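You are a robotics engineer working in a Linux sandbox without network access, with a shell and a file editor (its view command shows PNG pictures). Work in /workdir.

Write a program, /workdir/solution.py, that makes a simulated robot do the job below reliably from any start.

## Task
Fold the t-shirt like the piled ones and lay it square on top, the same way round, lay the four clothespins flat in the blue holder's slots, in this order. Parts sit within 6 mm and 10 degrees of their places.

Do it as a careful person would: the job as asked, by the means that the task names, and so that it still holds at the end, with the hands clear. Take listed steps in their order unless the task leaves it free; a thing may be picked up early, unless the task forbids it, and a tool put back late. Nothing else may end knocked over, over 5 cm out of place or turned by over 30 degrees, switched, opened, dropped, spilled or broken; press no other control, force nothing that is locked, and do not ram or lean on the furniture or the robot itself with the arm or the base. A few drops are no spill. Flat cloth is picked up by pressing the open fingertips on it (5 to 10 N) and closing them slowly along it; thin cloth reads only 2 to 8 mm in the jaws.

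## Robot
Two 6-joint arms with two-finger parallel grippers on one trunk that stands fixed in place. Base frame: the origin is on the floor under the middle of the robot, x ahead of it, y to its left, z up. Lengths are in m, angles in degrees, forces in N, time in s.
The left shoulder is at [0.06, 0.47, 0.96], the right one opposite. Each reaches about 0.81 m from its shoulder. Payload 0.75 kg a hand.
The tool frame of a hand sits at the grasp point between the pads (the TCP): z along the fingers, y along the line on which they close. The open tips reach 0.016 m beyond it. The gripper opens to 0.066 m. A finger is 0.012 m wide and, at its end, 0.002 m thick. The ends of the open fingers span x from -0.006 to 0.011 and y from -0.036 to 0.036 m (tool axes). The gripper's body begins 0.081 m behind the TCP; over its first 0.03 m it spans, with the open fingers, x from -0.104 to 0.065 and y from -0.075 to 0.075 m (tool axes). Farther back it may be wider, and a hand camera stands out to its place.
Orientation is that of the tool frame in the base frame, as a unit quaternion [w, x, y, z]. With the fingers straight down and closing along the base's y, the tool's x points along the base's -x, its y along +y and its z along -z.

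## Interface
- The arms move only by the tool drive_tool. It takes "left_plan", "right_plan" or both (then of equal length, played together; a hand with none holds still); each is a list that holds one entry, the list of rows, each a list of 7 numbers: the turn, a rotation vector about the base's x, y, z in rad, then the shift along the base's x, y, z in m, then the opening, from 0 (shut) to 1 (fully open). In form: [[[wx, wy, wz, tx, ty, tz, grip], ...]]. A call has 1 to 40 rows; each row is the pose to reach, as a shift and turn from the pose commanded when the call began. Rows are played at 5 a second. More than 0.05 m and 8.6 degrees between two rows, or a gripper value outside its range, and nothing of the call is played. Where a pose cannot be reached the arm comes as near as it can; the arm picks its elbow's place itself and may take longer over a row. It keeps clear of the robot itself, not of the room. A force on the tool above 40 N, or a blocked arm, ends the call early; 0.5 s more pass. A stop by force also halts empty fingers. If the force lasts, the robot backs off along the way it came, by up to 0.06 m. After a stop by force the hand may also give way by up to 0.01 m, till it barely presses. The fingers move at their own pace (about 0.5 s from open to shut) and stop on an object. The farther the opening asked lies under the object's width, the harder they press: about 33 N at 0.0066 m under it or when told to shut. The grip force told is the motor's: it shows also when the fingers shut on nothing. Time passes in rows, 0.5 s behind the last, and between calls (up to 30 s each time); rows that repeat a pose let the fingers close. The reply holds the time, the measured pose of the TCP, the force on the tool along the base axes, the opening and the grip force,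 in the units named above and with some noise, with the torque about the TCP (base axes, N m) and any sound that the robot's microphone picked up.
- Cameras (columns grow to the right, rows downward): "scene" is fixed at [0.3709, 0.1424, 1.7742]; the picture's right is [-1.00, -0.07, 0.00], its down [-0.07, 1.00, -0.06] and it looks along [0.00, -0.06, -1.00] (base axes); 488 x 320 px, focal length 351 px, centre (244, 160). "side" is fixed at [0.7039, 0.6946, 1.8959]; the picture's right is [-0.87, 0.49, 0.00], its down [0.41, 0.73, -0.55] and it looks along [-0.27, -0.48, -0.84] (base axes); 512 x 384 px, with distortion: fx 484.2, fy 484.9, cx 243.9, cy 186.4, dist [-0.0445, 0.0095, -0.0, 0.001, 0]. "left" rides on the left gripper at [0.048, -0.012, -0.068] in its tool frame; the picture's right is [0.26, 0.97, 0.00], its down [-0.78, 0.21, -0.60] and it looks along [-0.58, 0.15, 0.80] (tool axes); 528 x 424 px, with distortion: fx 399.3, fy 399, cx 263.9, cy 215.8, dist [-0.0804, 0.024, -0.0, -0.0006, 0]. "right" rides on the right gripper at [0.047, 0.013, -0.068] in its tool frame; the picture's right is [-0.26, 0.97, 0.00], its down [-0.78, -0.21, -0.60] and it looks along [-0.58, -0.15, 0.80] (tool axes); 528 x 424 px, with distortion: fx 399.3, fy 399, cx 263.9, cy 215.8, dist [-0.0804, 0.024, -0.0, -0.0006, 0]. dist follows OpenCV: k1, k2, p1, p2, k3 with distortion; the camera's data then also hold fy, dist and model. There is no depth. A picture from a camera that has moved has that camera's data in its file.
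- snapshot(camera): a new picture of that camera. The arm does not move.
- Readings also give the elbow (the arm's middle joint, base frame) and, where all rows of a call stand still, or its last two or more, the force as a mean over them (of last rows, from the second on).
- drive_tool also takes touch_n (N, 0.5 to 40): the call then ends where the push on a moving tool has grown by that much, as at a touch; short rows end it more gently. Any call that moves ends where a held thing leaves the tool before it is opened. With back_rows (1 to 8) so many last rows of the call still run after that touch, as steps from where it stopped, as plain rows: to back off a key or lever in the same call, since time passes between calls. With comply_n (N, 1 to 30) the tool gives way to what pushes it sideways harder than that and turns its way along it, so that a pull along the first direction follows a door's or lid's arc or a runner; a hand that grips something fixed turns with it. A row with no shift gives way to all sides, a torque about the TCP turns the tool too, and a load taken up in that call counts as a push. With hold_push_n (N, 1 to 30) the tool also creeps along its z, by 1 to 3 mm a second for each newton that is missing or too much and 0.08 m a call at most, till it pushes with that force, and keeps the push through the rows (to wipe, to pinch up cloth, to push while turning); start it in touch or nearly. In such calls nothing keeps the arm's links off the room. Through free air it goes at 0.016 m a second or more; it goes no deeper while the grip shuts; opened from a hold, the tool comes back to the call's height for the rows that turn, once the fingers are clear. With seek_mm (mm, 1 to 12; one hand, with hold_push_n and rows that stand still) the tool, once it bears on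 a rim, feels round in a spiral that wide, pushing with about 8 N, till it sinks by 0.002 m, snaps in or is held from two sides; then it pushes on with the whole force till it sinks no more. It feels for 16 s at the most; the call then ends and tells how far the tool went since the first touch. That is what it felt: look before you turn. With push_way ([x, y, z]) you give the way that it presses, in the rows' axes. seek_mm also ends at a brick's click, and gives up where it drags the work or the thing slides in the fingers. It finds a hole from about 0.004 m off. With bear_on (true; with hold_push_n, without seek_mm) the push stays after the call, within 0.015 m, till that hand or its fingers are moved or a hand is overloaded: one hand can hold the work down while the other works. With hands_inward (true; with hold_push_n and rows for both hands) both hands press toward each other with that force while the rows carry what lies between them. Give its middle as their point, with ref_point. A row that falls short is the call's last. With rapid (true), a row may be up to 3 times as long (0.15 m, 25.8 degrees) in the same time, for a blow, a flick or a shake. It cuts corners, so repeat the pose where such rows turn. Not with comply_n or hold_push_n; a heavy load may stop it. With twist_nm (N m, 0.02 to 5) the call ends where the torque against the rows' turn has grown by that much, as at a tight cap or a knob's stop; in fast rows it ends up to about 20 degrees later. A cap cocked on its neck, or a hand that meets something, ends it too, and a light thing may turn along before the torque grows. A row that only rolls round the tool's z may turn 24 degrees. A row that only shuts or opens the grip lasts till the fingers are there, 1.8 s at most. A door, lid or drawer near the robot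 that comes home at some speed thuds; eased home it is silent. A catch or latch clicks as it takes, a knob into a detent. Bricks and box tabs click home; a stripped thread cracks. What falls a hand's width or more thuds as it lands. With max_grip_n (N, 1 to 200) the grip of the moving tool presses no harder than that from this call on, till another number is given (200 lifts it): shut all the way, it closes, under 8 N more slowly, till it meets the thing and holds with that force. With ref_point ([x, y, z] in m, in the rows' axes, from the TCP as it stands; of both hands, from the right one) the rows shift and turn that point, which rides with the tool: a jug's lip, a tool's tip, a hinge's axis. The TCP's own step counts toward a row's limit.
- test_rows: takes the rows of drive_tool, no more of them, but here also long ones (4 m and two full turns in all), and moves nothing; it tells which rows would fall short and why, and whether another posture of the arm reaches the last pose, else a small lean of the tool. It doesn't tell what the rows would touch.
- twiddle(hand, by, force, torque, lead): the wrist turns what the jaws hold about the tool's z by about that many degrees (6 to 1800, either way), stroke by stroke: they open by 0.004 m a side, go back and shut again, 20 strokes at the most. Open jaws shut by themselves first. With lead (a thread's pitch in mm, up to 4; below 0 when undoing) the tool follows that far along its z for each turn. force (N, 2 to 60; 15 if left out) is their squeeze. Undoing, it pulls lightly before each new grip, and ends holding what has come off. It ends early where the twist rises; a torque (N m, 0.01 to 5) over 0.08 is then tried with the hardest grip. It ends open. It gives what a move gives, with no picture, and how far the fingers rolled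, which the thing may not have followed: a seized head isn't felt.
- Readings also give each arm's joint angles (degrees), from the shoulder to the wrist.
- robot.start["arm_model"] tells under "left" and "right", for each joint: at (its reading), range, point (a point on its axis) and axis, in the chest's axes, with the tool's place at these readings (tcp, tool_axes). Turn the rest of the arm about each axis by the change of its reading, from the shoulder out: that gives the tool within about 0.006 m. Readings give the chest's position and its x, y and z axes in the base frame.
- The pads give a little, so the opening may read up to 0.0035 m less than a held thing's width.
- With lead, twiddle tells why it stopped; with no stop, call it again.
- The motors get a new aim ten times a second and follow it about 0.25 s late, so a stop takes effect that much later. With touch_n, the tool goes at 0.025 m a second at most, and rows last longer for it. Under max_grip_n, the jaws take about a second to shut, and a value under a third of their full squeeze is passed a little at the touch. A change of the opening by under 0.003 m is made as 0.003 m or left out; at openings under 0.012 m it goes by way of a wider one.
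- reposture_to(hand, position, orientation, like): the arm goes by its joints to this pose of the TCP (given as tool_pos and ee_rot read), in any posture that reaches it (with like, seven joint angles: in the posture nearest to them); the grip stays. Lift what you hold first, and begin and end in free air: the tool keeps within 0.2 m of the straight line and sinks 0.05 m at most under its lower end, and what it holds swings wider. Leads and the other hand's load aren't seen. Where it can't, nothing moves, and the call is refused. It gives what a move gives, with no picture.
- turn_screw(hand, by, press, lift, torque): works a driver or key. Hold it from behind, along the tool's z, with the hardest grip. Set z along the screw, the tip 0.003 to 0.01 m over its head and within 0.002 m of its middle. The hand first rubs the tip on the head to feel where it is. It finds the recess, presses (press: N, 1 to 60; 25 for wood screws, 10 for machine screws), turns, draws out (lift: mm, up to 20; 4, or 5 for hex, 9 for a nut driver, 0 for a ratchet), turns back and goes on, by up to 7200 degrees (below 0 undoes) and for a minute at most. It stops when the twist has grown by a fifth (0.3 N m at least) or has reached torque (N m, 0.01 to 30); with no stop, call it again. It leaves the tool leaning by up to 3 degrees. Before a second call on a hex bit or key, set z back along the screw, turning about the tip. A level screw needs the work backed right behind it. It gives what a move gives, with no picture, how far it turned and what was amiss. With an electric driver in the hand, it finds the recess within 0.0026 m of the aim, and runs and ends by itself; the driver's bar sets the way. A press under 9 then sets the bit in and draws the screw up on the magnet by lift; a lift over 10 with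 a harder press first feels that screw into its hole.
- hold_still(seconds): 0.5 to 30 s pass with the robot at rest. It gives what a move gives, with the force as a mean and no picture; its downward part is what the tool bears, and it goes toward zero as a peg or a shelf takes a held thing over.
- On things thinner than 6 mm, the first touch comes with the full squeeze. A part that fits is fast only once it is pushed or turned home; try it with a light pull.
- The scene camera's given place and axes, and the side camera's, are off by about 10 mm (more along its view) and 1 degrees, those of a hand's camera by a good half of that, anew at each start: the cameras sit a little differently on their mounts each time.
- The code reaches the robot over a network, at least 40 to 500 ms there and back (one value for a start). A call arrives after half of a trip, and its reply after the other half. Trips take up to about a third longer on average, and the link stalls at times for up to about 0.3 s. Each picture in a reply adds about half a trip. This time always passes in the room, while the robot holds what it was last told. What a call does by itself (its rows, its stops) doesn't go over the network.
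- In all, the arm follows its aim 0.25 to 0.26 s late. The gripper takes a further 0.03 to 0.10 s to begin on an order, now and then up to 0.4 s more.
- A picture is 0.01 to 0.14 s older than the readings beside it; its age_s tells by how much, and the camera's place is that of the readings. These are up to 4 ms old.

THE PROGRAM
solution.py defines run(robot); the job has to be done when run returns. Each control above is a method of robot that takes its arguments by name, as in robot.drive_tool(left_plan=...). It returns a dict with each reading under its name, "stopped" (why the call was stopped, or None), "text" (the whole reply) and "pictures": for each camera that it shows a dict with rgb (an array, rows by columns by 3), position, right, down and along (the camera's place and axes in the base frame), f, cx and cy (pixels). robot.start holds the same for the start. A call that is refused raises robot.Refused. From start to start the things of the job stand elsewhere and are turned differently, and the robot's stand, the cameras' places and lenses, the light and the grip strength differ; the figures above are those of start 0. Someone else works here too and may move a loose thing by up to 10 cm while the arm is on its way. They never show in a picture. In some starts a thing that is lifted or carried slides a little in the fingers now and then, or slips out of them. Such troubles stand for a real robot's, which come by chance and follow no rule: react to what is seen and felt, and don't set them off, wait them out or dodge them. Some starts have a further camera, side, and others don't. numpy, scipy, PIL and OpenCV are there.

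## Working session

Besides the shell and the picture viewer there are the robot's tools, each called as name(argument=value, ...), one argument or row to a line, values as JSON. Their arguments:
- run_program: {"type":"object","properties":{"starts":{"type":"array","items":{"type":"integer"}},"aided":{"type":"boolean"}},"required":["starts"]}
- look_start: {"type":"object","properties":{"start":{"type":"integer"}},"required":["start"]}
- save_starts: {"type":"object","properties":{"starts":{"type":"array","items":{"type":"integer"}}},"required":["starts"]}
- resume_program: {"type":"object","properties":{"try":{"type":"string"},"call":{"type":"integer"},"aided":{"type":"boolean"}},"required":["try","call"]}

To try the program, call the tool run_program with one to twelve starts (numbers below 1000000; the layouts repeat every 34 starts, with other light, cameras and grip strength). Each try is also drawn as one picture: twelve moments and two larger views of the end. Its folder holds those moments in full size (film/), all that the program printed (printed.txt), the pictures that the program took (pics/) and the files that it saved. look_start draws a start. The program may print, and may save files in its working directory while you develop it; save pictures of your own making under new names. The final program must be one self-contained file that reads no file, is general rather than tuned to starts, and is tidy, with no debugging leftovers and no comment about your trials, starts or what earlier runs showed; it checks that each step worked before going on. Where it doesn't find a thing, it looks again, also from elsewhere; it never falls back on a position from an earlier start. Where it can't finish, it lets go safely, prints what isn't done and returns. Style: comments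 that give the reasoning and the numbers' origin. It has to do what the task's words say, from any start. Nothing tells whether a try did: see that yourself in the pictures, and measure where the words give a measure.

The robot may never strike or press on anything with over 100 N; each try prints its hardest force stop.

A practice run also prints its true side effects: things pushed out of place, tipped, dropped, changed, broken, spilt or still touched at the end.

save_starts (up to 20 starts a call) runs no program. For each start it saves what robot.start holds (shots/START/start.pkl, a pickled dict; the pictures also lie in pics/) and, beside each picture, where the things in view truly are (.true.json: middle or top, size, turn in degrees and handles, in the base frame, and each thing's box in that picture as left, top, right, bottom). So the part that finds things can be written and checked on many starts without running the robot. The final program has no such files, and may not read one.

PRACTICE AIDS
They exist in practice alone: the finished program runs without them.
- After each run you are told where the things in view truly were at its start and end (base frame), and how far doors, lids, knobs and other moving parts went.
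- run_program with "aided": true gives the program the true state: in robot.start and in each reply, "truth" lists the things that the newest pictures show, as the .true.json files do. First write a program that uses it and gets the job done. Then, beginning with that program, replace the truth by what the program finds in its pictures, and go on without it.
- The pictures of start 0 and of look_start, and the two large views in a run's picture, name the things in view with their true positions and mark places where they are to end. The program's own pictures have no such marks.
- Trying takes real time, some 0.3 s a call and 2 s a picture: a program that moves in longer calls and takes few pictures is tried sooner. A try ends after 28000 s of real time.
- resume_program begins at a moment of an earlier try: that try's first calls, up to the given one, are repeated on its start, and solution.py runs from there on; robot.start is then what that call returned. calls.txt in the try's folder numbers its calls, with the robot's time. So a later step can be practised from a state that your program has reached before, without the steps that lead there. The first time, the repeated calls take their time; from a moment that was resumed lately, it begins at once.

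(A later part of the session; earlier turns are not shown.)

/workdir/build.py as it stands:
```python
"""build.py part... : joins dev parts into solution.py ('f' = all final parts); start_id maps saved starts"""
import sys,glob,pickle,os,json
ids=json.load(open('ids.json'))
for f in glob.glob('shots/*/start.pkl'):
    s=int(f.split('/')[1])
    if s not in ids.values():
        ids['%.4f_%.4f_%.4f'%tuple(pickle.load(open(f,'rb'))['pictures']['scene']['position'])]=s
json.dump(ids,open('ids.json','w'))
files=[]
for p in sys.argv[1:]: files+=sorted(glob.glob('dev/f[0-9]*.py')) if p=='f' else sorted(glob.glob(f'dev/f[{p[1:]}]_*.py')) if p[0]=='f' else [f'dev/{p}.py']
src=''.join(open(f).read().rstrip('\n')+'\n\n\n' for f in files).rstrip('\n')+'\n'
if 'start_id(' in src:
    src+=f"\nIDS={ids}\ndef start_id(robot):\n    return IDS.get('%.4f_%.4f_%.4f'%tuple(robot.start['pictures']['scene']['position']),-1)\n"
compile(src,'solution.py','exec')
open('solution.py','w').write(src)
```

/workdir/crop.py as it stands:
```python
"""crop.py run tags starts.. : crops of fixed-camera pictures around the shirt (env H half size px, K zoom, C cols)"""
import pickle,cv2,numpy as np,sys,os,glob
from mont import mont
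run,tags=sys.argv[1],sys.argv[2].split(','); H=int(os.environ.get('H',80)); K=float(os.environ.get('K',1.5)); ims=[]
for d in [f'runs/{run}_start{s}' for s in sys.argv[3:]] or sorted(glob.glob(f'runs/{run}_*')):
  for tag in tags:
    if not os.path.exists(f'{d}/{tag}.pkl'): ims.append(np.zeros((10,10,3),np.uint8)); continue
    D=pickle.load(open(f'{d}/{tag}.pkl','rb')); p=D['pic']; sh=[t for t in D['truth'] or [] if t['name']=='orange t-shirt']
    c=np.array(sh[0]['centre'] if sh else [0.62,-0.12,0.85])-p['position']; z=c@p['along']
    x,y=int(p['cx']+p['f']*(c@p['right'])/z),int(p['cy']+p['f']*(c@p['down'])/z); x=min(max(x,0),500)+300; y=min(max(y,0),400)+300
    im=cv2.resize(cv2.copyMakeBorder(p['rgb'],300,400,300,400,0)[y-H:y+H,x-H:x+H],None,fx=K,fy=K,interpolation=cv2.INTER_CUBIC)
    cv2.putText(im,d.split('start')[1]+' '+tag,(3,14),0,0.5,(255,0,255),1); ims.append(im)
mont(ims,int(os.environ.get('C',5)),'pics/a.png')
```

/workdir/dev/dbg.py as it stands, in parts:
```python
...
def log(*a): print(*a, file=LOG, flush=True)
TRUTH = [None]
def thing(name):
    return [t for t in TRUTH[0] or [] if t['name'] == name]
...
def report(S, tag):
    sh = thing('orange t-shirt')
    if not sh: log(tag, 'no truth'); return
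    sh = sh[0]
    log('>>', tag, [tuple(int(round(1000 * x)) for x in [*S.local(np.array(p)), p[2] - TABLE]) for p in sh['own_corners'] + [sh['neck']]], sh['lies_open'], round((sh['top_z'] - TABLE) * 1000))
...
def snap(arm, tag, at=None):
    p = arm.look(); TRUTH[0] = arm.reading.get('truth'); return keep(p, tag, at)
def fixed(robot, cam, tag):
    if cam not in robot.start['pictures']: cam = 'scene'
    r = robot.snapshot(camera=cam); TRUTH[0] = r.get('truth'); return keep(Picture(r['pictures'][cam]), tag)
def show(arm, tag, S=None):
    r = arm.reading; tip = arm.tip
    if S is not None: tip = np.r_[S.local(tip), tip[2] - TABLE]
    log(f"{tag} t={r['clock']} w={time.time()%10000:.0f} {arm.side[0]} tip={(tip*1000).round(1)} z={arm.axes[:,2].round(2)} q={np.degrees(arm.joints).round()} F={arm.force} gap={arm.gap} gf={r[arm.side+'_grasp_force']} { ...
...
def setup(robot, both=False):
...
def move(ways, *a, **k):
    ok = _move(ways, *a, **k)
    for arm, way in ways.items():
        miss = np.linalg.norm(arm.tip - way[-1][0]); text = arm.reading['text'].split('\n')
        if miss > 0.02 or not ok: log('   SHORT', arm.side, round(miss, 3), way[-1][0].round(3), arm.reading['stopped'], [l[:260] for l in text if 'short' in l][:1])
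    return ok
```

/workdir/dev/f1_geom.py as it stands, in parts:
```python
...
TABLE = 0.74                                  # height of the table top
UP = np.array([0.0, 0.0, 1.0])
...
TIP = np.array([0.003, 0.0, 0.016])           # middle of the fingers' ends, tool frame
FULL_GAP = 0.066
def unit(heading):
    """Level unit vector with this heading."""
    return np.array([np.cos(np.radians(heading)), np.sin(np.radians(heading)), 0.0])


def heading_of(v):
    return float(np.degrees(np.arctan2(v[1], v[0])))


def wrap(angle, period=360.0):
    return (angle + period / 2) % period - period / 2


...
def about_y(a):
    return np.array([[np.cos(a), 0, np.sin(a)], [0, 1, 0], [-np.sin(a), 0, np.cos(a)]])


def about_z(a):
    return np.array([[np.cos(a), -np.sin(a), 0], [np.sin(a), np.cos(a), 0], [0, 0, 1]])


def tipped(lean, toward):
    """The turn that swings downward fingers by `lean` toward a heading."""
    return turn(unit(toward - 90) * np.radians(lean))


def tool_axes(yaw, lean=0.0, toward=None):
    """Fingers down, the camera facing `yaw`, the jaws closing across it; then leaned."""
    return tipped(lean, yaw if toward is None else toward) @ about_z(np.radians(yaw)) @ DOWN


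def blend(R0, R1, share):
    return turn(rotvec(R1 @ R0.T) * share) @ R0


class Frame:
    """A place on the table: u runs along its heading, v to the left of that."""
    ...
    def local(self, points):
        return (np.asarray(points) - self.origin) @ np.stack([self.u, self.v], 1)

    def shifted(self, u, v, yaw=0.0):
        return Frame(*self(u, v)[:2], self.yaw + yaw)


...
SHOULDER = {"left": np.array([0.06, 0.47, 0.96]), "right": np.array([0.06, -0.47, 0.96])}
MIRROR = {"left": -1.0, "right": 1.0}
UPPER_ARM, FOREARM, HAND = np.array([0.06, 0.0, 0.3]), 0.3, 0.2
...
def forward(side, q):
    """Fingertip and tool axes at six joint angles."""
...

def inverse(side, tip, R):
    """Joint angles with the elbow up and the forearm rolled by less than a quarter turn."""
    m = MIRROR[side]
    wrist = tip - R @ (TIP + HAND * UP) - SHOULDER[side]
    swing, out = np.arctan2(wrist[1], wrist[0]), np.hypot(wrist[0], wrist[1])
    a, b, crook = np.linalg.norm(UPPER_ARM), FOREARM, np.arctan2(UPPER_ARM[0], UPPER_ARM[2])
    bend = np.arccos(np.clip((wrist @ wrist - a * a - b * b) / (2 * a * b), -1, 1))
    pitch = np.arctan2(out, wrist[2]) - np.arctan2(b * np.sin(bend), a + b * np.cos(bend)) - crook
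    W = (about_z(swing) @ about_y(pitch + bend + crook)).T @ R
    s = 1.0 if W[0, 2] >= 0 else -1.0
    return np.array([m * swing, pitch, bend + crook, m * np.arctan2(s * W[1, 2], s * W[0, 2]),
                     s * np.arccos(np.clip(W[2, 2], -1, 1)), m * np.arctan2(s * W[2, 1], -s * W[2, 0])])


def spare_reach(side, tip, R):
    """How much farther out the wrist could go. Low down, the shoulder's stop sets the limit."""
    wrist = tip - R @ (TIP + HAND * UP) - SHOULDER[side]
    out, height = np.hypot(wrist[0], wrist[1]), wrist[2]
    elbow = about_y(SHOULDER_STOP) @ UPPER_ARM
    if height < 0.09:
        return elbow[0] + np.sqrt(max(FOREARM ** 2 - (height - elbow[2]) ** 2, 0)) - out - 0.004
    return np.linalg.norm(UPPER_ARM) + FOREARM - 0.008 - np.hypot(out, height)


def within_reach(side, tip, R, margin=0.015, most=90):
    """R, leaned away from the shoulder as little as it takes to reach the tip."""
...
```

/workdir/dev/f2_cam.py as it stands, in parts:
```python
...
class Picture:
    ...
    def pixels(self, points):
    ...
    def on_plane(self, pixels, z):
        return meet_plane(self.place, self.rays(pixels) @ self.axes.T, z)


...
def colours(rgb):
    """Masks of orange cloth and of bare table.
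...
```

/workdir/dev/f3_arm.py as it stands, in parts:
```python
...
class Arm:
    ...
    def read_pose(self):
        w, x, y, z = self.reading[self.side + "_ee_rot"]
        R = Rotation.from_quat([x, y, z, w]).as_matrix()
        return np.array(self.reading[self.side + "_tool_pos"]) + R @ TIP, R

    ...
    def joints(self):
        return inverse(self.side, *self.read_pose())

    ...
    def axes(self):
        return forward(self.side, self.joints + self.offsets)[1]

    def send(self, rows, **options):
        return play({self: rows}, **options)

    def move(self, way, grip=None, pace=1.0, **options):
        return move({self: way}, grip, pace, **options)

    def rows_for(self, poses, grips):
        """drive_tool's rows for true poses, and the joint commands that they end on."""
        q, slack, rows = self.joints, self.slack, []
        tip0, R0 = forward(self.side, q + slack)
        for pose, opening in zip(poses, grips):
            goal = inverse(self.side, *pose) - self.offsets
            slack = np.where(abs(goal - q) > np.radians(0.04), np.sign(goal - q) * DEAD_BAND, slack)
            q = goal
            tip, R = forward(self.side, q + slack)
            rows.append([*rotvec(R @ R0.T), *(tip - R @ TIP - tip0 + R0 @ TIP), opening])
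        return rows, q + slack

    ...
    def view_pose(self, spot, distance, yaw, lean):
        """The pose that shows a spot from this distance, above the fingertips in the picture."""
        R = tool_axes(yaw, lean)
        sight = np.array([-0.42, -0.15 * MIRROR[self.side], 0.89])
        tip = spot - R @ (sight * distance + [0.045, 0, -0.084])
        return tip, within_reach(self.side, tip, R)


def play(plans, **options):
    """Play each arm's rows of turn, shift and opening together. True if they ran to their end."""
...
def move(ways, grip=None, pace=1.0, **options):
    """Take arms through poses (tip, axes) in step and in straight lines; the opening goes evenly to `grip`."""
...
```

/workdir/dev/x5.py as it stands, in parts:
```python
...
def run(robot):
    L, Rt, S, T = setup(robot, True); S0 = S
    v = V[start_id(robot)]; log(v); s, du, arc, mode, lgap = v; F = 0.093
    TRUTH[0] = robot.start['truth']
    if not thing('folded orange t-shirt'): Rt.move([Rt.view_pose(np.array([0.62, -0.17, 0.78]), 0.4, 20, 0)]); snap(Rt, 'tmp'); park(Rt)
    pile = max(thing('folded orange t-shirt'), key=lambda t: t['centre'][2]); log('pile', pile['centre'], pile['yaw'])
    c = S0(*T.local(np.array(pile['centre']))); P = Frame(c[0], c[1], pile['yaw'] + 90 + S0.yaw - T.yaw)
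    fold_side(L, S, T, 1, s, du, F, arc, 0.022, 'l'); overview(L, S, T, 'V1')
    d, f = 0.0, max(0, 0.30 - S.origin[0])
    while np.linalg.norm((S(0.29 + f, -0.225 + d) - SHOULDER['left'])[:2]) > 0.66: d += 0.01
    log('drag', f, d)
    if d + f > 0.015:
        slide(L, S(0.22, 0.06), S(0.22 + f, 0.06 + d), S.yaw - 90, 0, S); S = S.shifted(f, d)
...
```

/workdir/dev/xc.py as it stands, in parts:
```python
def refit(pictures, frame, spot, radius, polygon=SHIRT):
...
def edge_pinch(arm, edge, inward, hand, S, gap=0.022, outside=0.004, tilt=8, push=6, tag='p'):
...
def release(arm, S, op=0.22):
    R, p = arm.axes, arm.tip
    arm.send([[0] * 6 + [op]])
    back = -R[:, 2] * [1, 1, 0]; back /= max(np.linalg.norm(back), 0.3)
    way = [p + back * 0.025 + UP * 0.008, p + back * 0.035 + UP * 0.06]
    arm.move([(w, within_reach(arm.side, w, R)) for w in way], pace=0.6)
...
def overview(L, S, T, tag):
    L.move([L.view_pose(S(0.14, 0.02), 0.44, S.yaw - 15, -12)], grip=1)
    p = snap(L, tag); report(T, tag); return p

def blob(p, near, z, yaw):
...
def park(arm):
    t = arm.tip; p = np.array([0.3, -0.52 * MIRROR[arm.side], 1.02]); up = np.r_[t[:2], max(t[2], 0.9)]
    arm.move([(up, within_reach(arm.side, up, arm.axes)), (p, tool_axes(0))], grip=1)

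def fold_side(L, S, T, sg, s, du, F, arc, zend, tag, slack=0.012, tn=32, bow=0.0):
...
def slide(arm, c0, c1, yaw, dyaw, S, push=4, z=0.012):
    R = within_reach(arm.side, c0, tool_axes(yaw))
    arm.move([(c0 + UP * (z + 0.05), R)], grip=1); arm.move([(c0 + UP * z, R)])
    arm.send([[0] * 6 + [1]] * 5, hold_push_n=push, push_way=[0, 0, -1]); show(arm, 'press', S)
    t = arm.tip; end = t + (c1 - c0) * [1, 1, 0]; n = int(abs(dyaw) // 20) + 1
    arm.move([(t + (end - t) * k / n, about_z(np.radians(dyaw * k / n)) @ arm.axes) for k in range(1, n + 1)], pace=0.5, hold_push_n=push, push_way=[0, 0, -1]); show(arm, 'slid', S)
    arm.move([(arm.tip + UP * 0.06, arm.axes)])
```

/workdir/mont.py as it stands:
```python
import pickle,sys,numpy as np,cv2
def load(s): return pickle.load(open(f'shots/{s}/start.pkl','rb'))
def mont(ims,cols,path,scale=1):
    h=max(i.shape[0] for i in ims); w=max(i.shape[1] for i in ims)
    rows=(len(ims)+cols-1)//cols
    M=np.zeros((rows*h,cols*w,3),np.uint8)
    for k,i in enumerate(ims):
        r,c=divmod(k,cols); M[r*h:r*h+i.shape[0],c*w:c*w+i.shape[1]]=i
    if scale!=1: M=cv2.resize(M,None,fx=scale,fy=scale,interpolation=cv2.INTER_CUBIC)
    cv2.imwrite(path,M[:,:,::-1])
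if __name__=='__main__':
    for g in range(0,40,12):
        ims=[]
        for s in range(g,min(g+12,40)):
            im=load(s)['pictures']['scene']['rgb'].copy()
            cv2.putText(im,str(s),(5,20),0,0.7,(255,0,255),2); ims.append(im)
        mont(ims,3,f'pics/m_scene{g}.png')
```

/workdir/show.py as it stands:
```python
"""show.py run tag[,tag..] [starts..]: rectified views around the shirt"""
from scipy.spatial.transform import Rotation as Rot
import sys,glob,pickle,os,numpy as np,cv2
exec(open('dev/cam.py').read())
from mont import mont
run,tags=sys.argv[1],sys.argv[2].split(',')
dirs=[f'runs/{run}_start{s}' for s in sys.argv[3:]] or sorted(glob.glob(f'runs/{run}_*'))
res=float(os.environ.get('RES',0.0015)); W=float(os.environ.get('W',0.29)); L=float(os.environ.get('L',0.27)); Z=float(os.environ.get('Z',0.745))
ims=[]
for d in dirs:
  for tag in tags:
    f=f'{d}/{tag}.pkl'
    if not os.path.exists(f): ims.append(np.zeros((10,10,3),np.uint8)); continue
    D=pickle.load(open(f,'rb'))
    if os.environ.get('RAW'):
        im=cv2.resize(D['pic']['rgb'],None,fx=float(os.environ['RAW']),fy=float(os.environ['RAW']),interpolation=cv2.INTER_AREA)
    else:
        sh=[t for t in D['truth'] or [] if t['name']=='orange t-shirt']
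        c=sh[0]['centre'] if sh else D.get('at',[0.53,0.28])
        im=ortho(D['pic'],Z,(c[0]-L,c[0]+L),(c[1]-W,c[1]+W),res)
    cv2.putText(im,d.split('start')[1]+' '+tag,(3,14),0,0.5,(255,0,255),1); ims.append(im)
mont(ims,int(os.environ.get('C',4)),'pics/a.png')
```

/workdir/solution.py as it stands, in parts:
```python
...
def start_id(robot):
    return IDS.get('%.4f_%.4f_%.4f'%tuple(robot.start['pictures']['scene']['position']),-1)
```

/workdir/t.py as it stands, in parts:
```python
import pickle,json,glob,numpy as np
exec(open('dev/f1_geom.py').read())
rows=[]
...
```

View /workdir/pics/a.png

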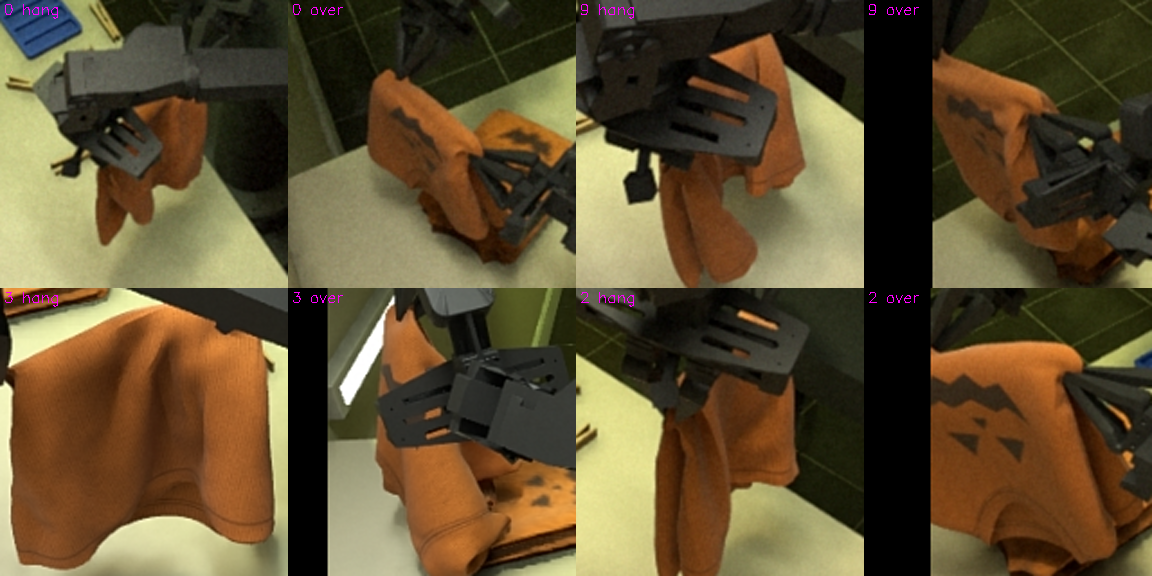

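```bash
cd /workdir
python3 - <<'E'
s=open('dev/f1_geom.py').read()
a=s.index('def inverse('); b=s.index('def spare_reach')
s=s[:a]+'''def inverse(side, tip, R, near):
    """Joint angles for a pose, with the elbow up and the wrist's two rolls close to those of `near`."""
    m = MIRROR[side]
    wrist = tip - R @ (TIP + HAND * UP) - SHOULDER[side]
    swing, out = np.arctan2(wrist[1], wrist[0]), np.hypot(wrist[0], wrist[1])
    a, b, crook = np.linalg.norm(UPPER_ARM), FOREARM, np.arctan2(UPPER_ARM[0], UPPER_ARM[2])
    bend = np.arccos(np.clip((wrist @ wrist - a * a - b * b) / (2 * a * b), -1, 1))
    pitch = np.arctan2(out, wrist[2]) - np.arctan2(b * np.sin(bend), a + b * np.cos(bend)) - crook
    W = (about_z(swing) @ about_y(pitch + bend + crook) @ about_z(m * near[3])).T @ R
    # With the wrist straight to within a few degrees the pose says nothing of the forearm's roll: it stays.
    x, y = W[:2, 2]
    roll = np.arctan2(2 * x * y, x * x - y * y + max(0.06 ** 2 - x * x - y * y, 0)) / 2
    W = about_z(roll).T @ W
    nod = np.arctan2(W[0, 2], W[2, 2])
    W = about_y(nod).T @ W
    last = near[5] + wrap(m * np.arctan2(W[1, 0], W[0, 0]) - near[5], 2 * np.pi)
    return np.array([m * swing, pitch, bend + crook, near[3] + m * roll, nod, last])


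'''+s[b:]
s+='''

def outward_axes(side, tip, lean, yaw, margin=0.012):
    """Fingers leaning straight away from the shoulder, by `lean` or as much more as the reach asks.

    The forearm then doesn't roll, so the arm can stretch out through its straight wrist.
    """
    away = heading_of(tip - SHOULDER[side])
    choice = [tool_axes(yaw, more, away) for more in np.arange(lean, max(lean, 90) + 1)]
    return choice[np.argmax([min(spare_reach(side, tip, R), margin) for R in choice])]
'''
open('dev/f1_geom.py','w').write(s)
s=open('dev/f3_arm.py').read()
s=s.replace("return inverse(self.side, *self.read_pose())",'''told = np.radians(self.reading[self.side + "_joint angles"])[[0, 1, 3, 4, 5, 6]]
        return inverse(self.side, *self.read_pose(), told)      # finer than the told angles''')
s=s.replace("goal = inverse(self.side, *pose) - self.offsets","goal = inverse(self.side, *pose, q + self.offsets) - self.offsets")
open('dev/f3_arm.py','w').write(s)
s=open('dev/dbg.py').read()
s=s.replace("way[-1][0].round(3), arm.reading['stopped'], [l[:260] for l in text if 'short' in l][:1])","way[-1][0].round(3), (arm.reading['stopped'] or '')[:70], [l[:5] + l[55:150] for l in text if 'short' in l][:1])").replace("miss > 0.02 or","miss > 0.025 or")
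open('dev/dbg.py','w').write(s)
import pickle,numpy as np
exec(open('dev/f1_geom.py').read())
st=pickle.load(open('shots/0/start.pkl','rb')); print([k for k in st if 'joint' in k])
rng=np.random.default_rng(0)
for i in range(4):
    q=np.radians(rng.uniform([-50,0,40,-120,-60,-170],[50,60,120,120,90,170])); print(np.degrees(inverse('left',*forward('left',q),q+0.3)-q).round(3))
E
cat > dev/x6.py <<'E'
V = {  # option, du, fold height, end
 10: ('Z', 0.028, 0.07, -0.03),
 8:  ('Z', 0.028, 0.10, -0.03),
 33: ('Z', 0.022, 0.13, -0.03),
 4:  ('Z', 0.034, 0.085, -0.015),
 6:  ('Z', 0.028, 0.16, -0.015),
 3:  ('X', 0.034, 0.06, 0.40),
 9:  ('X', 0.028, 0.085, 0.40),
 2:  ('X', 0.040, 0.11, 0.40),
}
def top_view(arm, spot, dist, yaw, tag):
    for lean in range(-20, 30, 3):
        R = tool_axes(yaw, lean); tip = spot - R @ (np.array([-0.42, -0.15 * MIRROR[arm.side], 0.89]) * dist + [0.045, 0, -0.084])
        if spare_reach(arm.side, tip, R) > 0.02: break
    arm.move([(tip, R)], grip=1); return snap(arm, tag, spot)
def outline(p, near, z):
    m = cv2.morphologyEx(colours(p.rgb)[0].astype(np.uint8), cv2.MORPH_CLOSE, np.ones((5, 5), np.uint8))
    cs = [c for c in cv2.findContours(m, cv2.RETR_EXTERNAL, cv2.CHAIN_APPROX_NONE)[0] if cv2.contourArea(c) > 1500]
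    c = max(cs, key=lambda c: cv2.pointPolygonTest(c, tuple(map(float, p.pixels(near))), True))
    return p.on_plane(c[:, 0], near[2] + z)
def plan_lay(P, half):
    best = None
    for phi in range(-30, 70, 2):
        for du in np.arange(-0.15, 0.03, 0.01):
            for dv in np.arange(-0.03, 0.12, 0.01):
                A = P.shifted(du, dv, phi - P.yaw); r = lambda s, u, v: np.linalg.norm((A(u, v) - SHOULDER[s])[:2])
                if r('left', 0.10, half) > 0.795 or r('right', 0.10, -half) > 0.795 or r('left', -0.105, half) > 0.76: continue
                cost = np.hypot(du, dv) + 0.0012 * abs(phi - P.yaw)
                if best is None or cost < best[0]: best = cost, A
    return best[1]
def level_axes(side, tip, yaw):
    for lean in range(0, 42):
        R = tool_axes(yaw, lean)
        if spare_reach(side, tip, R) > 0.02: break
    return R
def press_move(arm, c0, c1, yaw, dyaw, S, push=4, z=0.012, early=1.0):
    n = int(max(abs(dyaw) / 10, np.linalg.norm(c1 - c0) / 0.04)) + 1
    lean = max(np.degrees(np.arccos(-level_axes(arm.side, c0 + (c1 - c0) * t, yaw + dyaw * t)[2, 2])) for t in (0, 0.5, 1))
    R = tool_axes(yaw, lean)
    arm.move([(c0 + UP * (z + 0.05), R)], grip=1); arm.move([(c0 + UP * z, R)])
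    arm.send([[0] * 6 + [1]] * 6, hold_push_n=push, push_way=[0, 0, -1]); show(arm, 'press', S)
    t = arm.tip; d = (c1 - c0) * [1, 1, 0]
    arm.move([(t + d * min(1, early * k / n), about_z(np.radians(dyaw * k / n)) @ arm.axes) for k in range(1, n + 1)], pace=0.6, hold_push_n=push, push_way=[0, 0, -1]); show(arm, 'slid', S)
    arm.move([(arm.tip + UP * 0.06, arm.axes)])
def scoop(Rt, spot, m, alpha, beta, B, sgap=0.045):
    R = tipped(beta, m) @ tool_axes(m + 90, alpha); yv = -R[:, 1] * np.sign(R[2, 1]); out = unit(m)
    tip = spot - out * 0.006 + UP * 0.009 - yv * sgap / 2; log('spare', spare_reach('right', tip, R))
    Rt.move([(tip + out * 0.04 + UP * 0.1, R)], grip=sgap / FULL_GAP)
    Rt.move([(tip + out * 0.025 + UP * 0.02, R)]); Rt.move([(tip + out * 0.022 + UP * 0.003, R)]); snap(Rt, 's0'); show(Rt, 's0', B)
    Rt.move([(tip, R)], pace=0.3); Rt.send([[0] * 6 + [0]]); snap(Rt, 's2'); show(Rt, 's2', B)
def back_off(arms):
    play({a: [[0] * 6 + [0.35]] for a in arms}); ways = {}
    for arm in arms:
        R, p = arm.axes, arm.tip; back = -R[:, 2] * [1, 1, 0]; back /= np.linalg.norm(back)
        ways[arm] = [(p + back * 0.04 + UP * 0.005, R), (p + back * 0.07 + UP * 0.1, R)]
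    move(ways, pace=0.5)
def unbend(arm):
    q0 = arm.joints + arm.offsets; q1 = np.radians([50, 10, 80, 0, 90, 50]) * [0.3, 1, 1, 1, 1, 0.3]
    arm.move([forward(arm.side, q0 + (q1 - q0) * np.array([t * t, t ** 0.5, t, t, t, t])) for t in np.linspace(0.05, 1, 20)], grip=1)
def run(robot):
    L, Rt, S, T = setup(robot, True); S0 = S
    v = V[start_id(robot)]; log(v); opt, du, fh, uend = v; F = 0.093
    TRUTH[0] = robot.start['truth']
    if not thing('folded orange t-shirt'): Rt.move([Rt.view_pose(np.array([0.62, -0.17, 0.78]), 0.4, 20, 0)]); snap(Rt, 'tmp'); park(Rt)
    pile = max(thing('folded orange t-shirt'), key=lambda t: t['centre'][2]); log('pile', pile['centre'], pile['yaw'])
    c = S0(*T.local(np.array(pile['centre']))); P = Frame(c[0], c[1], pile['yaw'] + 90 + S0.yaw - T.yaw)
    fold_side(L, S, T, 1, 0.5, du, F, 0.5, 0.022, 'l')
    d = 0.0
    while np.linalg.norm((S(0.29, -0.225 + d) - SHOULDER['left'])[:2]) > 0.66: d += 0.01
    if d > 0.015:
        slide(L, S(0.22, 0.06), S(0.22, 0.06 + d), S.yaw - 90, 0, S); S = S.shifted(0, d)
        S = refit([overview(L, S, T, 'V1b')], S, (0.22, -0.2), 0.25)
    fold_side(L, S, T, -1, 0.5, du, F, 0.5, 0.03, 'r')
    B, ln, wd = blob(overview(L, S, T, 'V2'), S(0.22, 0), 0.006, S.yaw)
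    # turn the strip
    h = 90 if opt == 'X' else -90; c1 = np.array([max(0.40, S0.origin[0] + 0.09), S0(0.1, 0.05)[1], TABLE])
    press_move(L, B(0.21, 0), c1, B.yaw, h - B.yaw, B, early=1.3)
    G = Frame(c1[0], c1[1], h).shifted(-0.21, 0)
    B, ln, wd = blob(top_view(L, G(0.22, 0), 0.46, -70, 'V2b'), G(0.22, 0), 0.006, G.yaw)
    if opt == 'Z': B = B.shifted(ln, 0, 180); uend = ln - uend - 0.012
    p = top_view(L, B(0.0, 0), 0.2, 0, 'hh'); o = B.local(outline(p, B(0.03, 0), 0.003)); o = o[abs(o[:, 0]) < 0.05]
    tips = o[o[:, 0] < o[:, 0].min() + 0.004] if opt == 'X' else o[(o[:, 0] < 0.02)]
    side = o[o[:, 0] > 0.035]; vm = (side[:, 1].min() + side[:, 1].max()) / 2; u0 = o[abs(o[:, 1] - vm) < 0.008, 0].min(); log('edge', u0, vm)
    R0 = edge_pinch(L, B(u0, vm), B.yaw, -1, B, gap=0.024)
    R1 = tool_axes(B.yaw - 90, 40, B.yaw + 180); way = []
    for a in np.arange(15, 181, 15):
        t = (1 - np.cos(np.radians(a))) / 2
        p = B(u0 + 0.008 + (uend - u0 - 0.016) * t, vm * (1 - t), 0.006 + fh * np.sin(np.radians(a)) ** 0.9 + 0.03 * t * t)
        way.append((p, within_reach('left', p, blend(R0, R1, min(1, a / 110)))))
    L.move(way[:5], pace=0.8); fixed(robot, 'side', 'mid'); L.move(way[5:-1], pace=0.8); L.move(way[-1:]); show(L, 'down', B)
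    release(L, B)
    B, ln, wd = blob(top_view(L, B(0.31, 0), 0.36, -30, 'V3'), B(0.32, 0), 0.012, B.yaw); report(T, 'V3')
    if opt == 'X':
        xr = max(0.36, S0.origin[0]); G = Frame(xr, -0.47 + np.sqrt(0.68 ** 2 - (xr - 0.06) ** 2), 100).shifted(0, -0.08)
    else:
        G = Frame(0.50, 0.07, 75).shifted(0, 0.08)
    press_move(L, B(0.11, 0), G(0.11, 0), B.yaw - 90, G.yaw - B.yaw, G, z=0.018)
    p = top_view(L, G(0.10, 0), 0.36, G.yaw - 180, 'V4'); B, ln, wd = blob(p, G(0.11, 0), 0.012, G.yaw); report(T, 'V4')
    o = B.local(outline(p, B(0.1, 0), 0.014)); e = o[o[:, 0] < 0.035]; lo, hi = e[:, 1].min() + 0.016, e[:, 1].max() - 0.016
    cl, cr = [B(np.min(o[abs(o[:, 1] - w) < 0.008, 0]), w) for w in (lo, hi)]; log('corners', B.local(cl), B.local(cr))
    m = heading_of(cl - cr) - 90
    if opt == 'Z':
        L.move([L.view_pose(P(0, 0.08, 0.03), 0.52, -40, 20)])
        scoop(Rt, cl, m, 12, -40, B)
        def at(p, h, yaw, lean):
            p = p * [1, 1, 0] + UP * (TABLE + h); return p, outward_axes('right', p, lean, yaw)
        end = P(0, 0) + unit(-95) * 0.128; over = P(0, 0) + unit(80) * 0.14
        while np.linalg.norm((over - SHOULDER['right'])[:2]) > 0.755: over = over - unit(20) * 0.005
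        t0 = Rt.tip; yaw = m + 90
        Rt.move([(t0 + UP * 0.04, Rt.axes), at(t0 * 0.5 + over * 0.5, 0.08, yaw, 45), at(over, 0.095, yaw, 50)], pace=0.5); snap(L, 'y0')
        Rt.move([at(over * 0.65 + end * 0.35, 0.09, yaw - 10, 45)], pace=0.5); snap(L, 'y1')
        Rt.move([at(over * 0.3 + end * 0.7, 0.08, yaw - 15, 45)], pace=0.5); snap(L, 'y2')
        Rt.move([at(end, 0.068, yaw - 20, 45)], pace=0.5); snap(L, 'y3'); show(Rt, 'laid', P)
        back_off([Rt]); Z = Frame(*P.origin[:2], 50)
    else:
        lgap = 0.04; Rl = tipped(-8, m) @ tool_axes(m - 90); out = unit(m)
        L.move([(cl + UP * 0.16, within_reach('left', cl + UP * 0.16, Rl))], grip=lgap / FULL_GAP)
        scoop(Rt, cr, m, 22, -34, B)
        spot = cl - out * (lgap / 2 - 0.005); op = lgap / FULL_GAP; Rl = within_reach('left', spot, Rl)
        L.move([(spot + UP * 0.06, Rl)]); L.move([(spot + UP * 0.04, Rl)]); L.move([(spot + UP * 0.012, Rl)], pace=0.5); show(L, 'low', B)
        wig = L.axes[:, 0] * [1, 1, 0] * 0.0003; n = 6
        L.send([[0] * 6 + [op]] * 3 + [[0, 0, 0, *(wig * (k % 2 * 2 - 1)), op * (1 - k / n)] for k in range(1, n + 1)] + [[0] * 7], hold_push_n=6, push_way=[0, 0, -1])
        L.send([[0] * 7]); show(L, 'pinch', B)
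        a, b = L.tip, Rt.tip; half = np.linalg.norm((a - b)[:2]) / 2 + 0.002; mid = (a + b) / 2 * [1, 1, 0]; m = heading_of(a - b) - 90; log('half', half, 'm', m)
        def pair(mid, z, m, ll, roll, lr):
            pl, pr = (mid * [1, 1, 0] + UP * z + unit(m + 90) * half * sg for sg in (1, -1))
            return (pl, outward_axes('left', pl, ll, m - 90 - roll)), (pr, outward_axes('right', pr, lr, max(m + 90 - 20, 0)))
        def go(poses, pace=0.7): move({L: [q[0] for q in poses], Rt: [q[1] for q in poses]}, pace=pace)
        go([pair(mid, 0.80, m, 0, 0, 42), pair(mid, 0.90, m, 0, 0, 42), pair(mid, 1.02, m, 0, 0, 50)]); show(L, 'hang'); show(Rt, 'hang'); fixed(robot, 'side', 'y0')
        A = plan_lay(P, half); log('A', P.local(A.origin), A.yaw, P.yaw)
        via = np.array([0.47, 0.0, 0]); end = A(0.10, 0)
        go([pair(mid * (1 - t) + via * t, 1.02, m + (A.yaw - m) * t, 30 * t, 0, 50 - 20 * t) for t in np.linspace(0.1, 1, 10)])
        go([pair(via * (1 - t) + end * t, 1.02, A.yaw, 30 + 30 * t, 0, 30 + 10 * t) for t in np.linspace(0.1, 1, 10)]); show(L, 'over', A); show(Rt, 'over', A); fixed(robot, 'side', 'y1')
        path = [pair(A(0.10 - 0.205 * t, 0), 0.782 + 0.03 + 0.19 * (1 - t ** 1.5), A.yaw, 55, -60 * t, 40 + 5 * t) for t in np.linspace(0, 1, 13)]
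        go(path[:7], 0.7); fixed(robot, 'side', 'y2'); go(path[7:], 0.7); show(L, 'laid', A); show(Rt, 'laid', A); fixed(robot, 'side', 'y3')
        back_off([L, Rt]); unbend(L); Z = A
        L.move([L.view_pose(P(0, 0.08, 0.03), 0.52, -40, 20)])
    unbend(Rt); snap(L, 'y4')
    top_view(Rt, P(0, 0, 0.05), 0.42, 25, 'V5'); report(P, 'V5')
    away = heading_of(P.origin - SHOULDER['right']); dy = P.yaw - Z.yaw
    press_move(Rt, Z(-0.01, 0, 0.042), P(-0.01, 0, 0.042), away - dy / 2, dy, P, z=0.022, push=3)
    top_view(Rt, P(0, 0, 0.05), 0.42, 25, 'V6'); report(P, 'V6'); snap(L, 'y5')
    park(Rt); fixed(robot, 'side', 'end'); log('pile', [(t['centre'], t['yaw']) for t in thing('folded orange t-shirt')])
E
python3 build.py f dbg xc x6 && python3 -c "import solution"
```

```text
['left_joint angles', 'right_joint angles']
[-0. -0.  0. -0.  0.  0.]
[-0.  0. -0.  0.  0.  0.]
[ 0.  0. -0.  0.  0. -0.]
[-0. -0.  0. -0. -0.  0.]
```

```bash
cd /workdir; sed -i 's/A.yaw, 55, -60 \* t, 40/A.yaw, 55, 60 * t, 40/' dev/x6.py; python3 build.py f dbg xc x6 && python3 -c "import solution"
```

```text
(no output)
```

run_program(
  starts=[10,8,33,4,6,3,9,2],
  aided=true,
)

```text
start 10: the program ran to its end; ended at 212 s after 123 calls; force stops 0; side effects: none; picture: runs/014_start10/film.png
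truly, at the start (base frame, m): orange t-shirt middle [0.51, 0.231, 0.742], its own corners (two of the hem, then the upper outer ends) [[0.274, 0.07, 0.742], [0.283, 0.403, 0.742], [0.632, 0.48, 0.743], [0.618, -0.024, 0.743]], the middle of its top edge [0.713, 0.226, 0.742], 100% lying open; blue holder middle [0.278, -0.307, 0.746], turned -85.0 degrees; clothespin middle [0.244, -0.088, 0.748], turned 73.0 degrees; clothespin middle [0.291, -0.169, 0.748], turned -90.0 degrees; clothespin middle [0.39, -0.088, 0.748], turned -34.0 degrees; clothespin middle [0.373, -0.224, 0.748], turned -102.0 degrees; folded orange t-shirt middle [0.584, -0.192, 0.771], turned -73.0 degrees; folded orange t-shirt middle [0.593, -0.18, 0.75], turned -76.0 degrees
truly, at the end (base frame, m): orange t-shirt middle [0.578, -0.228, 0.794], its own corners (two of the hem, then the upper outer ends) [[0.656, -0.091, 0.788], [0.716, -0.203, 0.777], [0.538, -0.202, 0.796], [0.557, -0.291, 0.791]], the middle of its top edge [0.633, -0.159, 0.787], 29% lying open; blue holder middle [0.278, -0.307, 0.746], turned -85.0 degrees; clothespin middle [0.244, -0.088, 0.748], turned 73.0 degrees; clothespin middle [0.291, -0.169, 0.748], turned -90.0 degrees; clothespin middle [0.39, -0.088, 0.748], turned -34.0 degrees; clothespin middle [0.373, -0.224, 0.748], turned -102.0 degrees

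start 8: the program ran to its end; ended at 232 s after 123 calls; force stops 0; side effects: none; picture: runs/014_start8/film.png
truly, at the start (base frame, m): orange t-shirt middle [0.529, 0.226, 0.742], its own corners (two of the hem, then the upper outer ends) [[0.289, 0.071, 0.742], [0.306, 0.404, 0.742], [0.656, 0.472, 0.743], [0.631, -0.032, 0.743]], the middle of its top edge [0.732, 0.216, 0.742], 100% lying open; blue holder middle [0.374, -0.328, 0.746], turned 3.0 degrees; clothespin middle [0.285, -0.097, 0.748], turned -122.0 degrees; clothespin middle [0.346, -0.082, 0.748], turned -99.0 degrees; clothespin middle [0.37, -0.189, 0.748], turned 106.0 degrees; clothespin middle [0.428, -0.154, 0.748], turned -96.0 degrees; folded orange t-shirt middle [0.666, -0.239, 0.771], turned -80.0 degrees; folded orange t-shirt middle [0.677, -0.228, 0.75], turned -83.0 degrees
truly, at the end (base frame, m): orange t-shirt middle [0.425, 0.263, 0.749], its own corners (two of the hem, then the upper outer ends) [[0.273, 0.406, 0.747], [0.402, 0.468, 0.756], [0.403, 0.162, 0.755], [0.489, 0.159, 0.751]], the middle of its top edge [0.442, 0.088, 0.742], 45% lying open; blue holder middle [0.374, -0.328, 0.746], turned 3.0 degrees; clothespin middle [0.285, -0.097, 0.748], turned -122.0 degrees; clothespin middle [0.346, -0.082, 0.748], turned -99.0 degrees; clothespin middle [0.37, -0.189, 0.748], turned 106.0 degrees; clothespin middle [0.428, -0.154, 0.748], turned -96.0 degrees

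start 33: the program ran to its end; ended at 196 s after 119 calls; force stops 0; side effects: none; picture: runs/014_start33/film.png
truly, at the start (base frame, m): orange t-shirt middle [0.438, 0.225, 0.742], its own corners (two of the hem, then the upper outer ends) [[0.209, 0.056, 0.742], [0.204, 0.389, 0.742], [0.55, 0.479, 0.743], [0.556, -0.023, 0.743]], the middle of its top edge [0.641, 0.228, 0.742], 100% lying open; blue holder middle [0.286, -0.255, 0.746], turned -79.0 degrees; clothespin middle [0.251, -0.063, 0.748], turned 94.0 degrees; clothespin middle [0.302, -0.114, 0.748], turned -94.0 degrees; clothespin middle [0.354, -0.117, 0.748], turned 87.0 degrees; clothespin middle [0.411, -0.098, 0.748], turned -64.0 degrees; folded orange t-shirt middle [0.604, -0.144, 0.771], turned -105.0 degrees; folded orange t-shirt middle [0.614, -0.143, 0.75], turned -107.0 degrees
truly, at the end (base frame, m): orange t-shirt middle [0.593, -0.168, 0.793], its own corners (two of the hem, then the upper outer ends) [[0.652, -0.044, 0.753], [0.729, -0.132, 0.783], [0.546, -0.139, 0.8], [0.578, -0.218, 0.786]], the middle of its top edge [0.651, -0.096, 0.788], 30% lying open; blue holder middle [0.286, -0.255, 0.746], turned -79.0 degrees; clothespin middle [0.251, -0.063, 0.748], turned 94.0 degrees; clothespin middle [0.302, -0.114, 0.748], turned -94.0 degrees; clothespin middle [0.354, -0.117, 0.748], turned 87.0 degrees; clothespin middle [0.411, -0.098, 0.748], turned -64.0 degrees

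start 4: the program ran to its end; ended at 240 s after 126 calls; force stops 0; side effects: none; picture: runs/014_start4/film.png
truly, at the start (base frame, m): orange t-shirt middle [0.58, 0.223, 0.742], its own corners (two of the hem, then the upper outer ends) [[0.338, 0.072, 0.742], [0.36, 0.404, 0.742], [0.711, 0.467, 0.743], [0.678, -0.037, 0.743]], the middle of its top edge [0.782, 0.209, 0.742], 100% lying open; blue holder middle [0.375, -0.303, 0.746], turned -95.0 degrees; clothespin middle [0.343, -0.095, 0.748], turned 103.0 degrees; clothespin middle [0.403, -0.045, 0.748], turned -66.0 degrees; clothespin middle [0.42, -0.161, 0.748], turned -99.0 degrees; clothespin middle [0.466, -0.215, 0.748], turned -87.0 degrees; folded orange t-shirt middle [0.614, -0.224, 0.771], turned -90.0 degrees; folded orange t-shirt middle [0.624, -0.221, 0.75], turned -92.0 degrees
truly, at the end (base frame, m): orange t-shirt middle [0.438, 0.281, 0.749], its own corners (two of the hem, then the upper outer ends) [[0.335, 0.459, 0.748], [0.452, 0.485, 0.749], [0.402, 0.177, 0.758], [0.472, 0.167, 0.75]], the middle of its top edge [0.431, 0.102, 0.742], 45% lying open; blue holder middle [0.375, -0.303, 0.746], turned -95.0 degrees; clothespin middle [0.343, -0.095, 0.748], turned 103.0 degrees; clothespin middle [0.403, -0.045, 0.748], turned -66.0 degrees; clothespin middle [0.42, -0.161, 0.748], turned -99.0 degrees; clothespin middle [0.466, -0.215, 0.748], turned -87.0 degrees

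start 6: the program ran to its end; ended at 244 s after 125 calls; force stops 0; side effects: none; picture: runs/014_start6/film.png
truly, at the start (base frame, m): orange t-shirt middle [0.494, 0.239, 0.742], its own corners (two of the hem, then the upper outer ends) [[0.255, 0.083, 0.742], [0.271, 0.416, 0.742], [0.621, 0.485, 0.743], [0.597, -0.019, 0.743]], the middle of its top edge [0.697, 0.229, 0.742], 100% lying open; blue holder middle [0.322, -0.287, 0.746], turned 168.0 degrees; clothespin middle [0.298, -0.042, 0.748], turned -112.0 degrees; clothespin middle [0.266, -0.176, 0.748], turned -16.0 degrees; clothespin middle [0.41, -0.047, 0.748], turned 104.0 degrees; clothespin middle [0.344, -0.157, 0.748], turned -94.0 degrees; folded orange t-shirt middle [0.603, -0.251, 0.771], turned -79.0 degrees; folded orange t-shirt middle [0.614, -0.238, 0.75], turned -82.0 degrees
truly, at the end (base frame, m): orange t-shirt middle [0.584, -0.17, 0.776], its own corners (two of the hem, then the upper outer ends) [[0.54, 0.051, 0.747], [0.684, 0.016, 0.753], [0.518, -0.264, 0.811], [0.611, -0.287, 0.791]], the middle of its top edge [0.551, -0.337, 0.783], 44% lying open; blue holder middle [0.322, -0.287, 0.746], turned 168.0 degrees; clothespin middle [0.298, -0.042, 0.748], turned -112.0 degrees; clothespin middle [0.266, -0.176, 0.748], turned -16.0 degrees; clothespin middle [0.41, -0.047, 0.748], turned 104.0 degrees; clothespin middle [0.344, -0.157, 0.748], turned -94.0 degrees

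start 3: the program ran to its end; ended at 268 s after 134 calls; force stops 0; side effects: none; picture: runs/014_start3/film.png
truly, at the start (base frame, m): orange t-shirt middle [0.529, 0.22, 0.742], its own corners (two of the hem, then the upper outer ends) [[0.301, 0.049, 0.742], [0.294, 0.382, 0.742], [0.639, 0.475, 0.743], [0.649, -0.03, 0.743]], the middle of its top edge [0.732, 0.224, 0.742], 100% lying open; blue holder middle [0.382, -0.278, 0.746], turned -179.0 degrees; clothespin middle [0.299, -0.152, 0.748], turned 86.0 degrees; clothespin middle [0.26, -0.214, 0.748], turned 98.0 degrees; clothespin middle [0.332, -0.046, 0.748], turned -66.0 degrees; clothespin middle [0.418, -0.129, 0.748], turned 59.0 degrees; folded orange t-shirt middle [0.617, -0.207, 0.771], turned -73.0 degrees; folded orange t-shirt middle [0.627, -0.196, 0.75], turned -76.0 degrees
truly, at the end (base frame, m): orange t-shirt middle [0.544, -0.216, 0.786], its own corners (two of the hem, then the upper outer ends) [[0.542, -0.13, 0.761], [0.652, -0.269, 0.792], [0.602, -0.171, 0.783], [0.563, -0.221, 0.786]], the middle of its top edge [0.64, -0.129, 0.783], 32% lying open; blue holder middle [0.382, -0.278, 0.746], turned -179.0 degrees; clothespin middle [0.299, -0.152, 0.748], turned 86.0 degrees; clothespin middle [0.26, -0.214, 0.748], turned 98.0 degrees; clothespin middle [0.332, -0.046, 0.748], turned -66.0 degrees; clothespin middle [0.418, -0.129, 0.748], turned 59.0 degrees

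start 9: the program ran to its end; ended at 241 s after 125 calls; force stops 0; side effects: none; picture: runs/014_start9/film.png
truly, at the start (base frame, m): orange t-shirt middle [0.452, 0.281, 0.742], its own corners (two of the hem, then the upper outer ends) [[0.214, 0.124, 0.742], [0.228, 0.457, 0.742], [0.577, 0.528, 0.743], [0.556, 0.024, 0.743]], the middle of its top edge [0.655, 0.273, 0.742], 100% lying open; blue holder middle [0.286, -0.257, 0.746], turned -179.0 degrees; clothespin middle [0.271, 0.03, 0.748], turned 84.0 degrees; clothespin middle [0.253, -0.106, 0.748], turned -101.0 degrees; clothespin middle [0.33, -0.106, 0.748], turned 127.0 degrees; clothespin middle [0.439, 0.002, 0.748], turned 161.0 degrees; folded orange t-shirt middle [0.508, -0.198, 0.771], turned -87.0 degrees; folded orange t-shirt middle [0.519, -0.192, 0.75], turned -89.0 degrees
truly, at the end (base frame, m): orange t-shirt middle [0.485, -0.235, 0.767], its own corners (two of the hem, then the upper outer ends) [[0.561, -0.35, 0.627], [0.507, -0.364, 0.66], [0.552, -0.108, 0.8], [0.538, -0.125, 0.782]], the middle of its top edge [0.431, -0.082, 0.742], 32% lying open; blue holder middle [0.286, -0.257, 0.746], turned -179.0 degrees; clothespin middle [0.271, 0.03, 0.748], turned 84.0 degrees; clothespin middle [0.253, -0.106, 0.748], turned -101.0 degrees; clothespin middle [0.33, -0.106, 0.748], turned 127.0 degrees; clothespin middle [0.439, 0.002, 0.748], turned 161.0 degrees

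start 2: the program ran to its end; ended at 246 s after 131 calls; force stops 0; side effects: none; picture: runs/014_start2/film.png
truly, at the start (base frame, m): orange t-shirt middle [0.568, 0.251, 0.742], its own corners (two of the hem, then the upper outer ends) [[0.337, 0.084, 0.742], [0.337, 0.417, 0.742], [0.683, 0.503, 0.743], [0.683, -0.002, 0.743]], the middle of its top edge [0.771, 0.251, 0.742], 100% lying open; blue holder middle [0.438, -0.229, 0.746], turned 90.0 degrees; clothespin middle [0.355, -0.104, 0.748], turned 86.0 degrees; clothespin middle [0.433, 0.002, 0.748], turned 1.0 degrees; clothespin middle [0.422, -0.072, 0.748], turned 112.0 degrees; clothespin middle [0.49, -0.103, 0.748], turned -110.0 degrees; folded orange t-shirt middle [0.66, -0.131, 0.771], turned -93.0 degrees; folded orange t-shirt middle [0.67, -0.131, 0.75], turned -95.0 degrees
truly, at the end (base frame, m): orange t-shirt middle [0.624, -0.133, 0.795], its own corners (two of the hem, then the upper outer ends) [[0.645, -0.045, 0.783], [0.691, -0.162, 0.784], [0.707, -0.106, 0.782], [0.674, -0.125, 0.785]], the middle of its top edge [0.73, -0.077, 0.784], 29% lying open; blue holder middle [0.438, -0.229, 0.746], turned 90.0 degrees; clothespin middle [0.355, -0.104, 0.748], turned 86.0 degrees; clothespin middle [0.433, 0.002, 0.748], turned 1.0 degrees; clothespin middle [0.422, -0.072, 0.748], turned 112.0 degrees; clothespin middle [0.49, -0.103, 0.748], turned -110.0 degrees
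```

```bash
cd /workdir; RAW=0.42 C=7 python3 show.py 014 V2,V2b,V3,y0,y1,y3,V6 10 33 8 4 6; for s in 10 33 8 4 6; do echo $s; grep -E "^(edge|pinch|s2|   SHORT|pile)" runs/014_start$s/log.txt | tail -n +4 | sed 's/ w=[0-9]*//; s/ z=\[[^]]*\]//' | cut -c1-150; done
```

```text
10
edge 0.010212288426828418 -0.020182535928619044
pinch t=130.5 l tip=[ 12.4 -20.4   8. ] q=[ 51.  66.  48. -46.  72. 102.] F=[-1.4 -0.4  9.1] gap=0.0018 gf=19.2 
s2 t=174.0 r tip=[ 34.8 -68.7  22.3] q=[51. 69. 40. 13. 29. 49.] F=[-0.1 -0.6  0.9] gap=0.0083 gf=13.5 
pile []
33
edge 0.010825600735954493 -0.02102173436010308
pinch t=117.8 l tip=[ 11.1 -26.2   7. ] q=[ 50.  68.  44. -43.  73.  99.] F=[-5.7  5.2  7. ] gap=0.0013 gf=33.1 
s2 t=156.7 r tip=[ 23.3 -59.2  16.3] q=[48. 70. 37. 21. 36. 46.] F=[-2.4 -4.3  2.9] gap=0.0053 gf=32.7 
pile []
8
edge 0.006903642653344033 -0.024819814094135757
   SHORT left 0.028 [0.57  0.153 0.762]  ['left n: row 1 (row 1: joint 2 at its end (1 is at the shoulder); short by 0.023 m and 3.0 degrees)']
   SHORT left 0.031 [0.57  0.153 0.753]  ['left n: row 1 (row 1: joint 2 at its end (1 is at the shoulder); short by 0.01 m and 1.0 degrees)']
pinch t=143.5 l tip=[ 23.4 -19.2  16. ] q=[ 47.  70.  36. -43.  81.  98.] F=[ 2.2 -2.5  0.4] gap=0.024 gf=0.0 
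   SHORT right 0.033 [0.527 0.093 0.783]  ['rightan: row 2 (row 2: joint 2 at its end (1 is at the shoulder); short by 0.033 m and 1.0 degrees)']
   SHORT right 0.044 [0.527 0.096 0.766]  ['rightan: row 1 (row 1: joint 2 at its end (1 is at the shoulder); short by 0.018 m and 1.0 degrees)']
   SHORT right 0.05 [0.526 0.118 0.763]  ['rightan: row 1 (row 1: joint 2 at its end (1 is at the shoulder); short by 0.01 m and 1.0 degrees)']
s2 t=188.1 r tip=[ 12.7 -63.2  59.5] q=[45. 70. 30. 25. 47. 34.] F=[3.8 4.2 0.9] gap=0.0 gf=25.7 
pile []
4
   SHORT left 0.026 [0.643 0.177 0.85 ]  []
pinch t=110.0 l tip=[ 302.4 -227.9    5.6] q=[ 32.  63.  47. -10.  48.   0.] F=[-2.3  0.3  6.6] gap=0.0024 gf=17.5 
edge 0.009019937691811452 -0.01591025538897678
   SHORT left 0.029 [0.564 0.104 0.762]  ['left n: row 1 (row 1: joint 2 at its end (1 is at the shoulder); short by 0.024 m and 2.0 degrees)']
   SHORT left 0.025 [0.564 0.104 0.753]  ['left n: row 1 (row 1: joint 2 at its end (1 is at the shoulder); short by 0.01 m and 1.0 degrees)']
pinch t=153.1 l tip=[ 23.5 -11.5  17.4] q=[ 48.  71.  35. -43.  77.  88.] F=[ 2.6 -1.8  0.5] gap=0.024 gf=0.0 
   SHORT right 0.028 [0.511 0.11  0.763]  ['rightan: row 2 (row 2: joint 2 at its end (1 is at the shoulder); short by 0.009 m and 0.0 degrees)']
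s2 t=196.8 r tip=[ 40.5 -71.   51.2] q=[49. 67. 37. 21. 31. 46.] F=[-12.4 -14.5   8.7] gap=0.0 gf=25.1 
   SHORT right 0.042 [ 0.627 -0.095  0.835]  []
pile []
6
edge 0.02031736131770707 0.015409140467115844
pinch t=152.9 l tip=[32.7 15.9 10.6] q=[ 51.  71.  37. -44.  85. 106.] F=[ 1.9 -2.2  1.2] gap=0.0241 gf=0.1 
s2 t=199.2 r tip=[ 24.9 -69.3  16.5] q=[48. 70. 37. 24. 37. 39.] F=[-5.4 -6.3  1.7] gap=0.002 gf=32.4 
pile []
```

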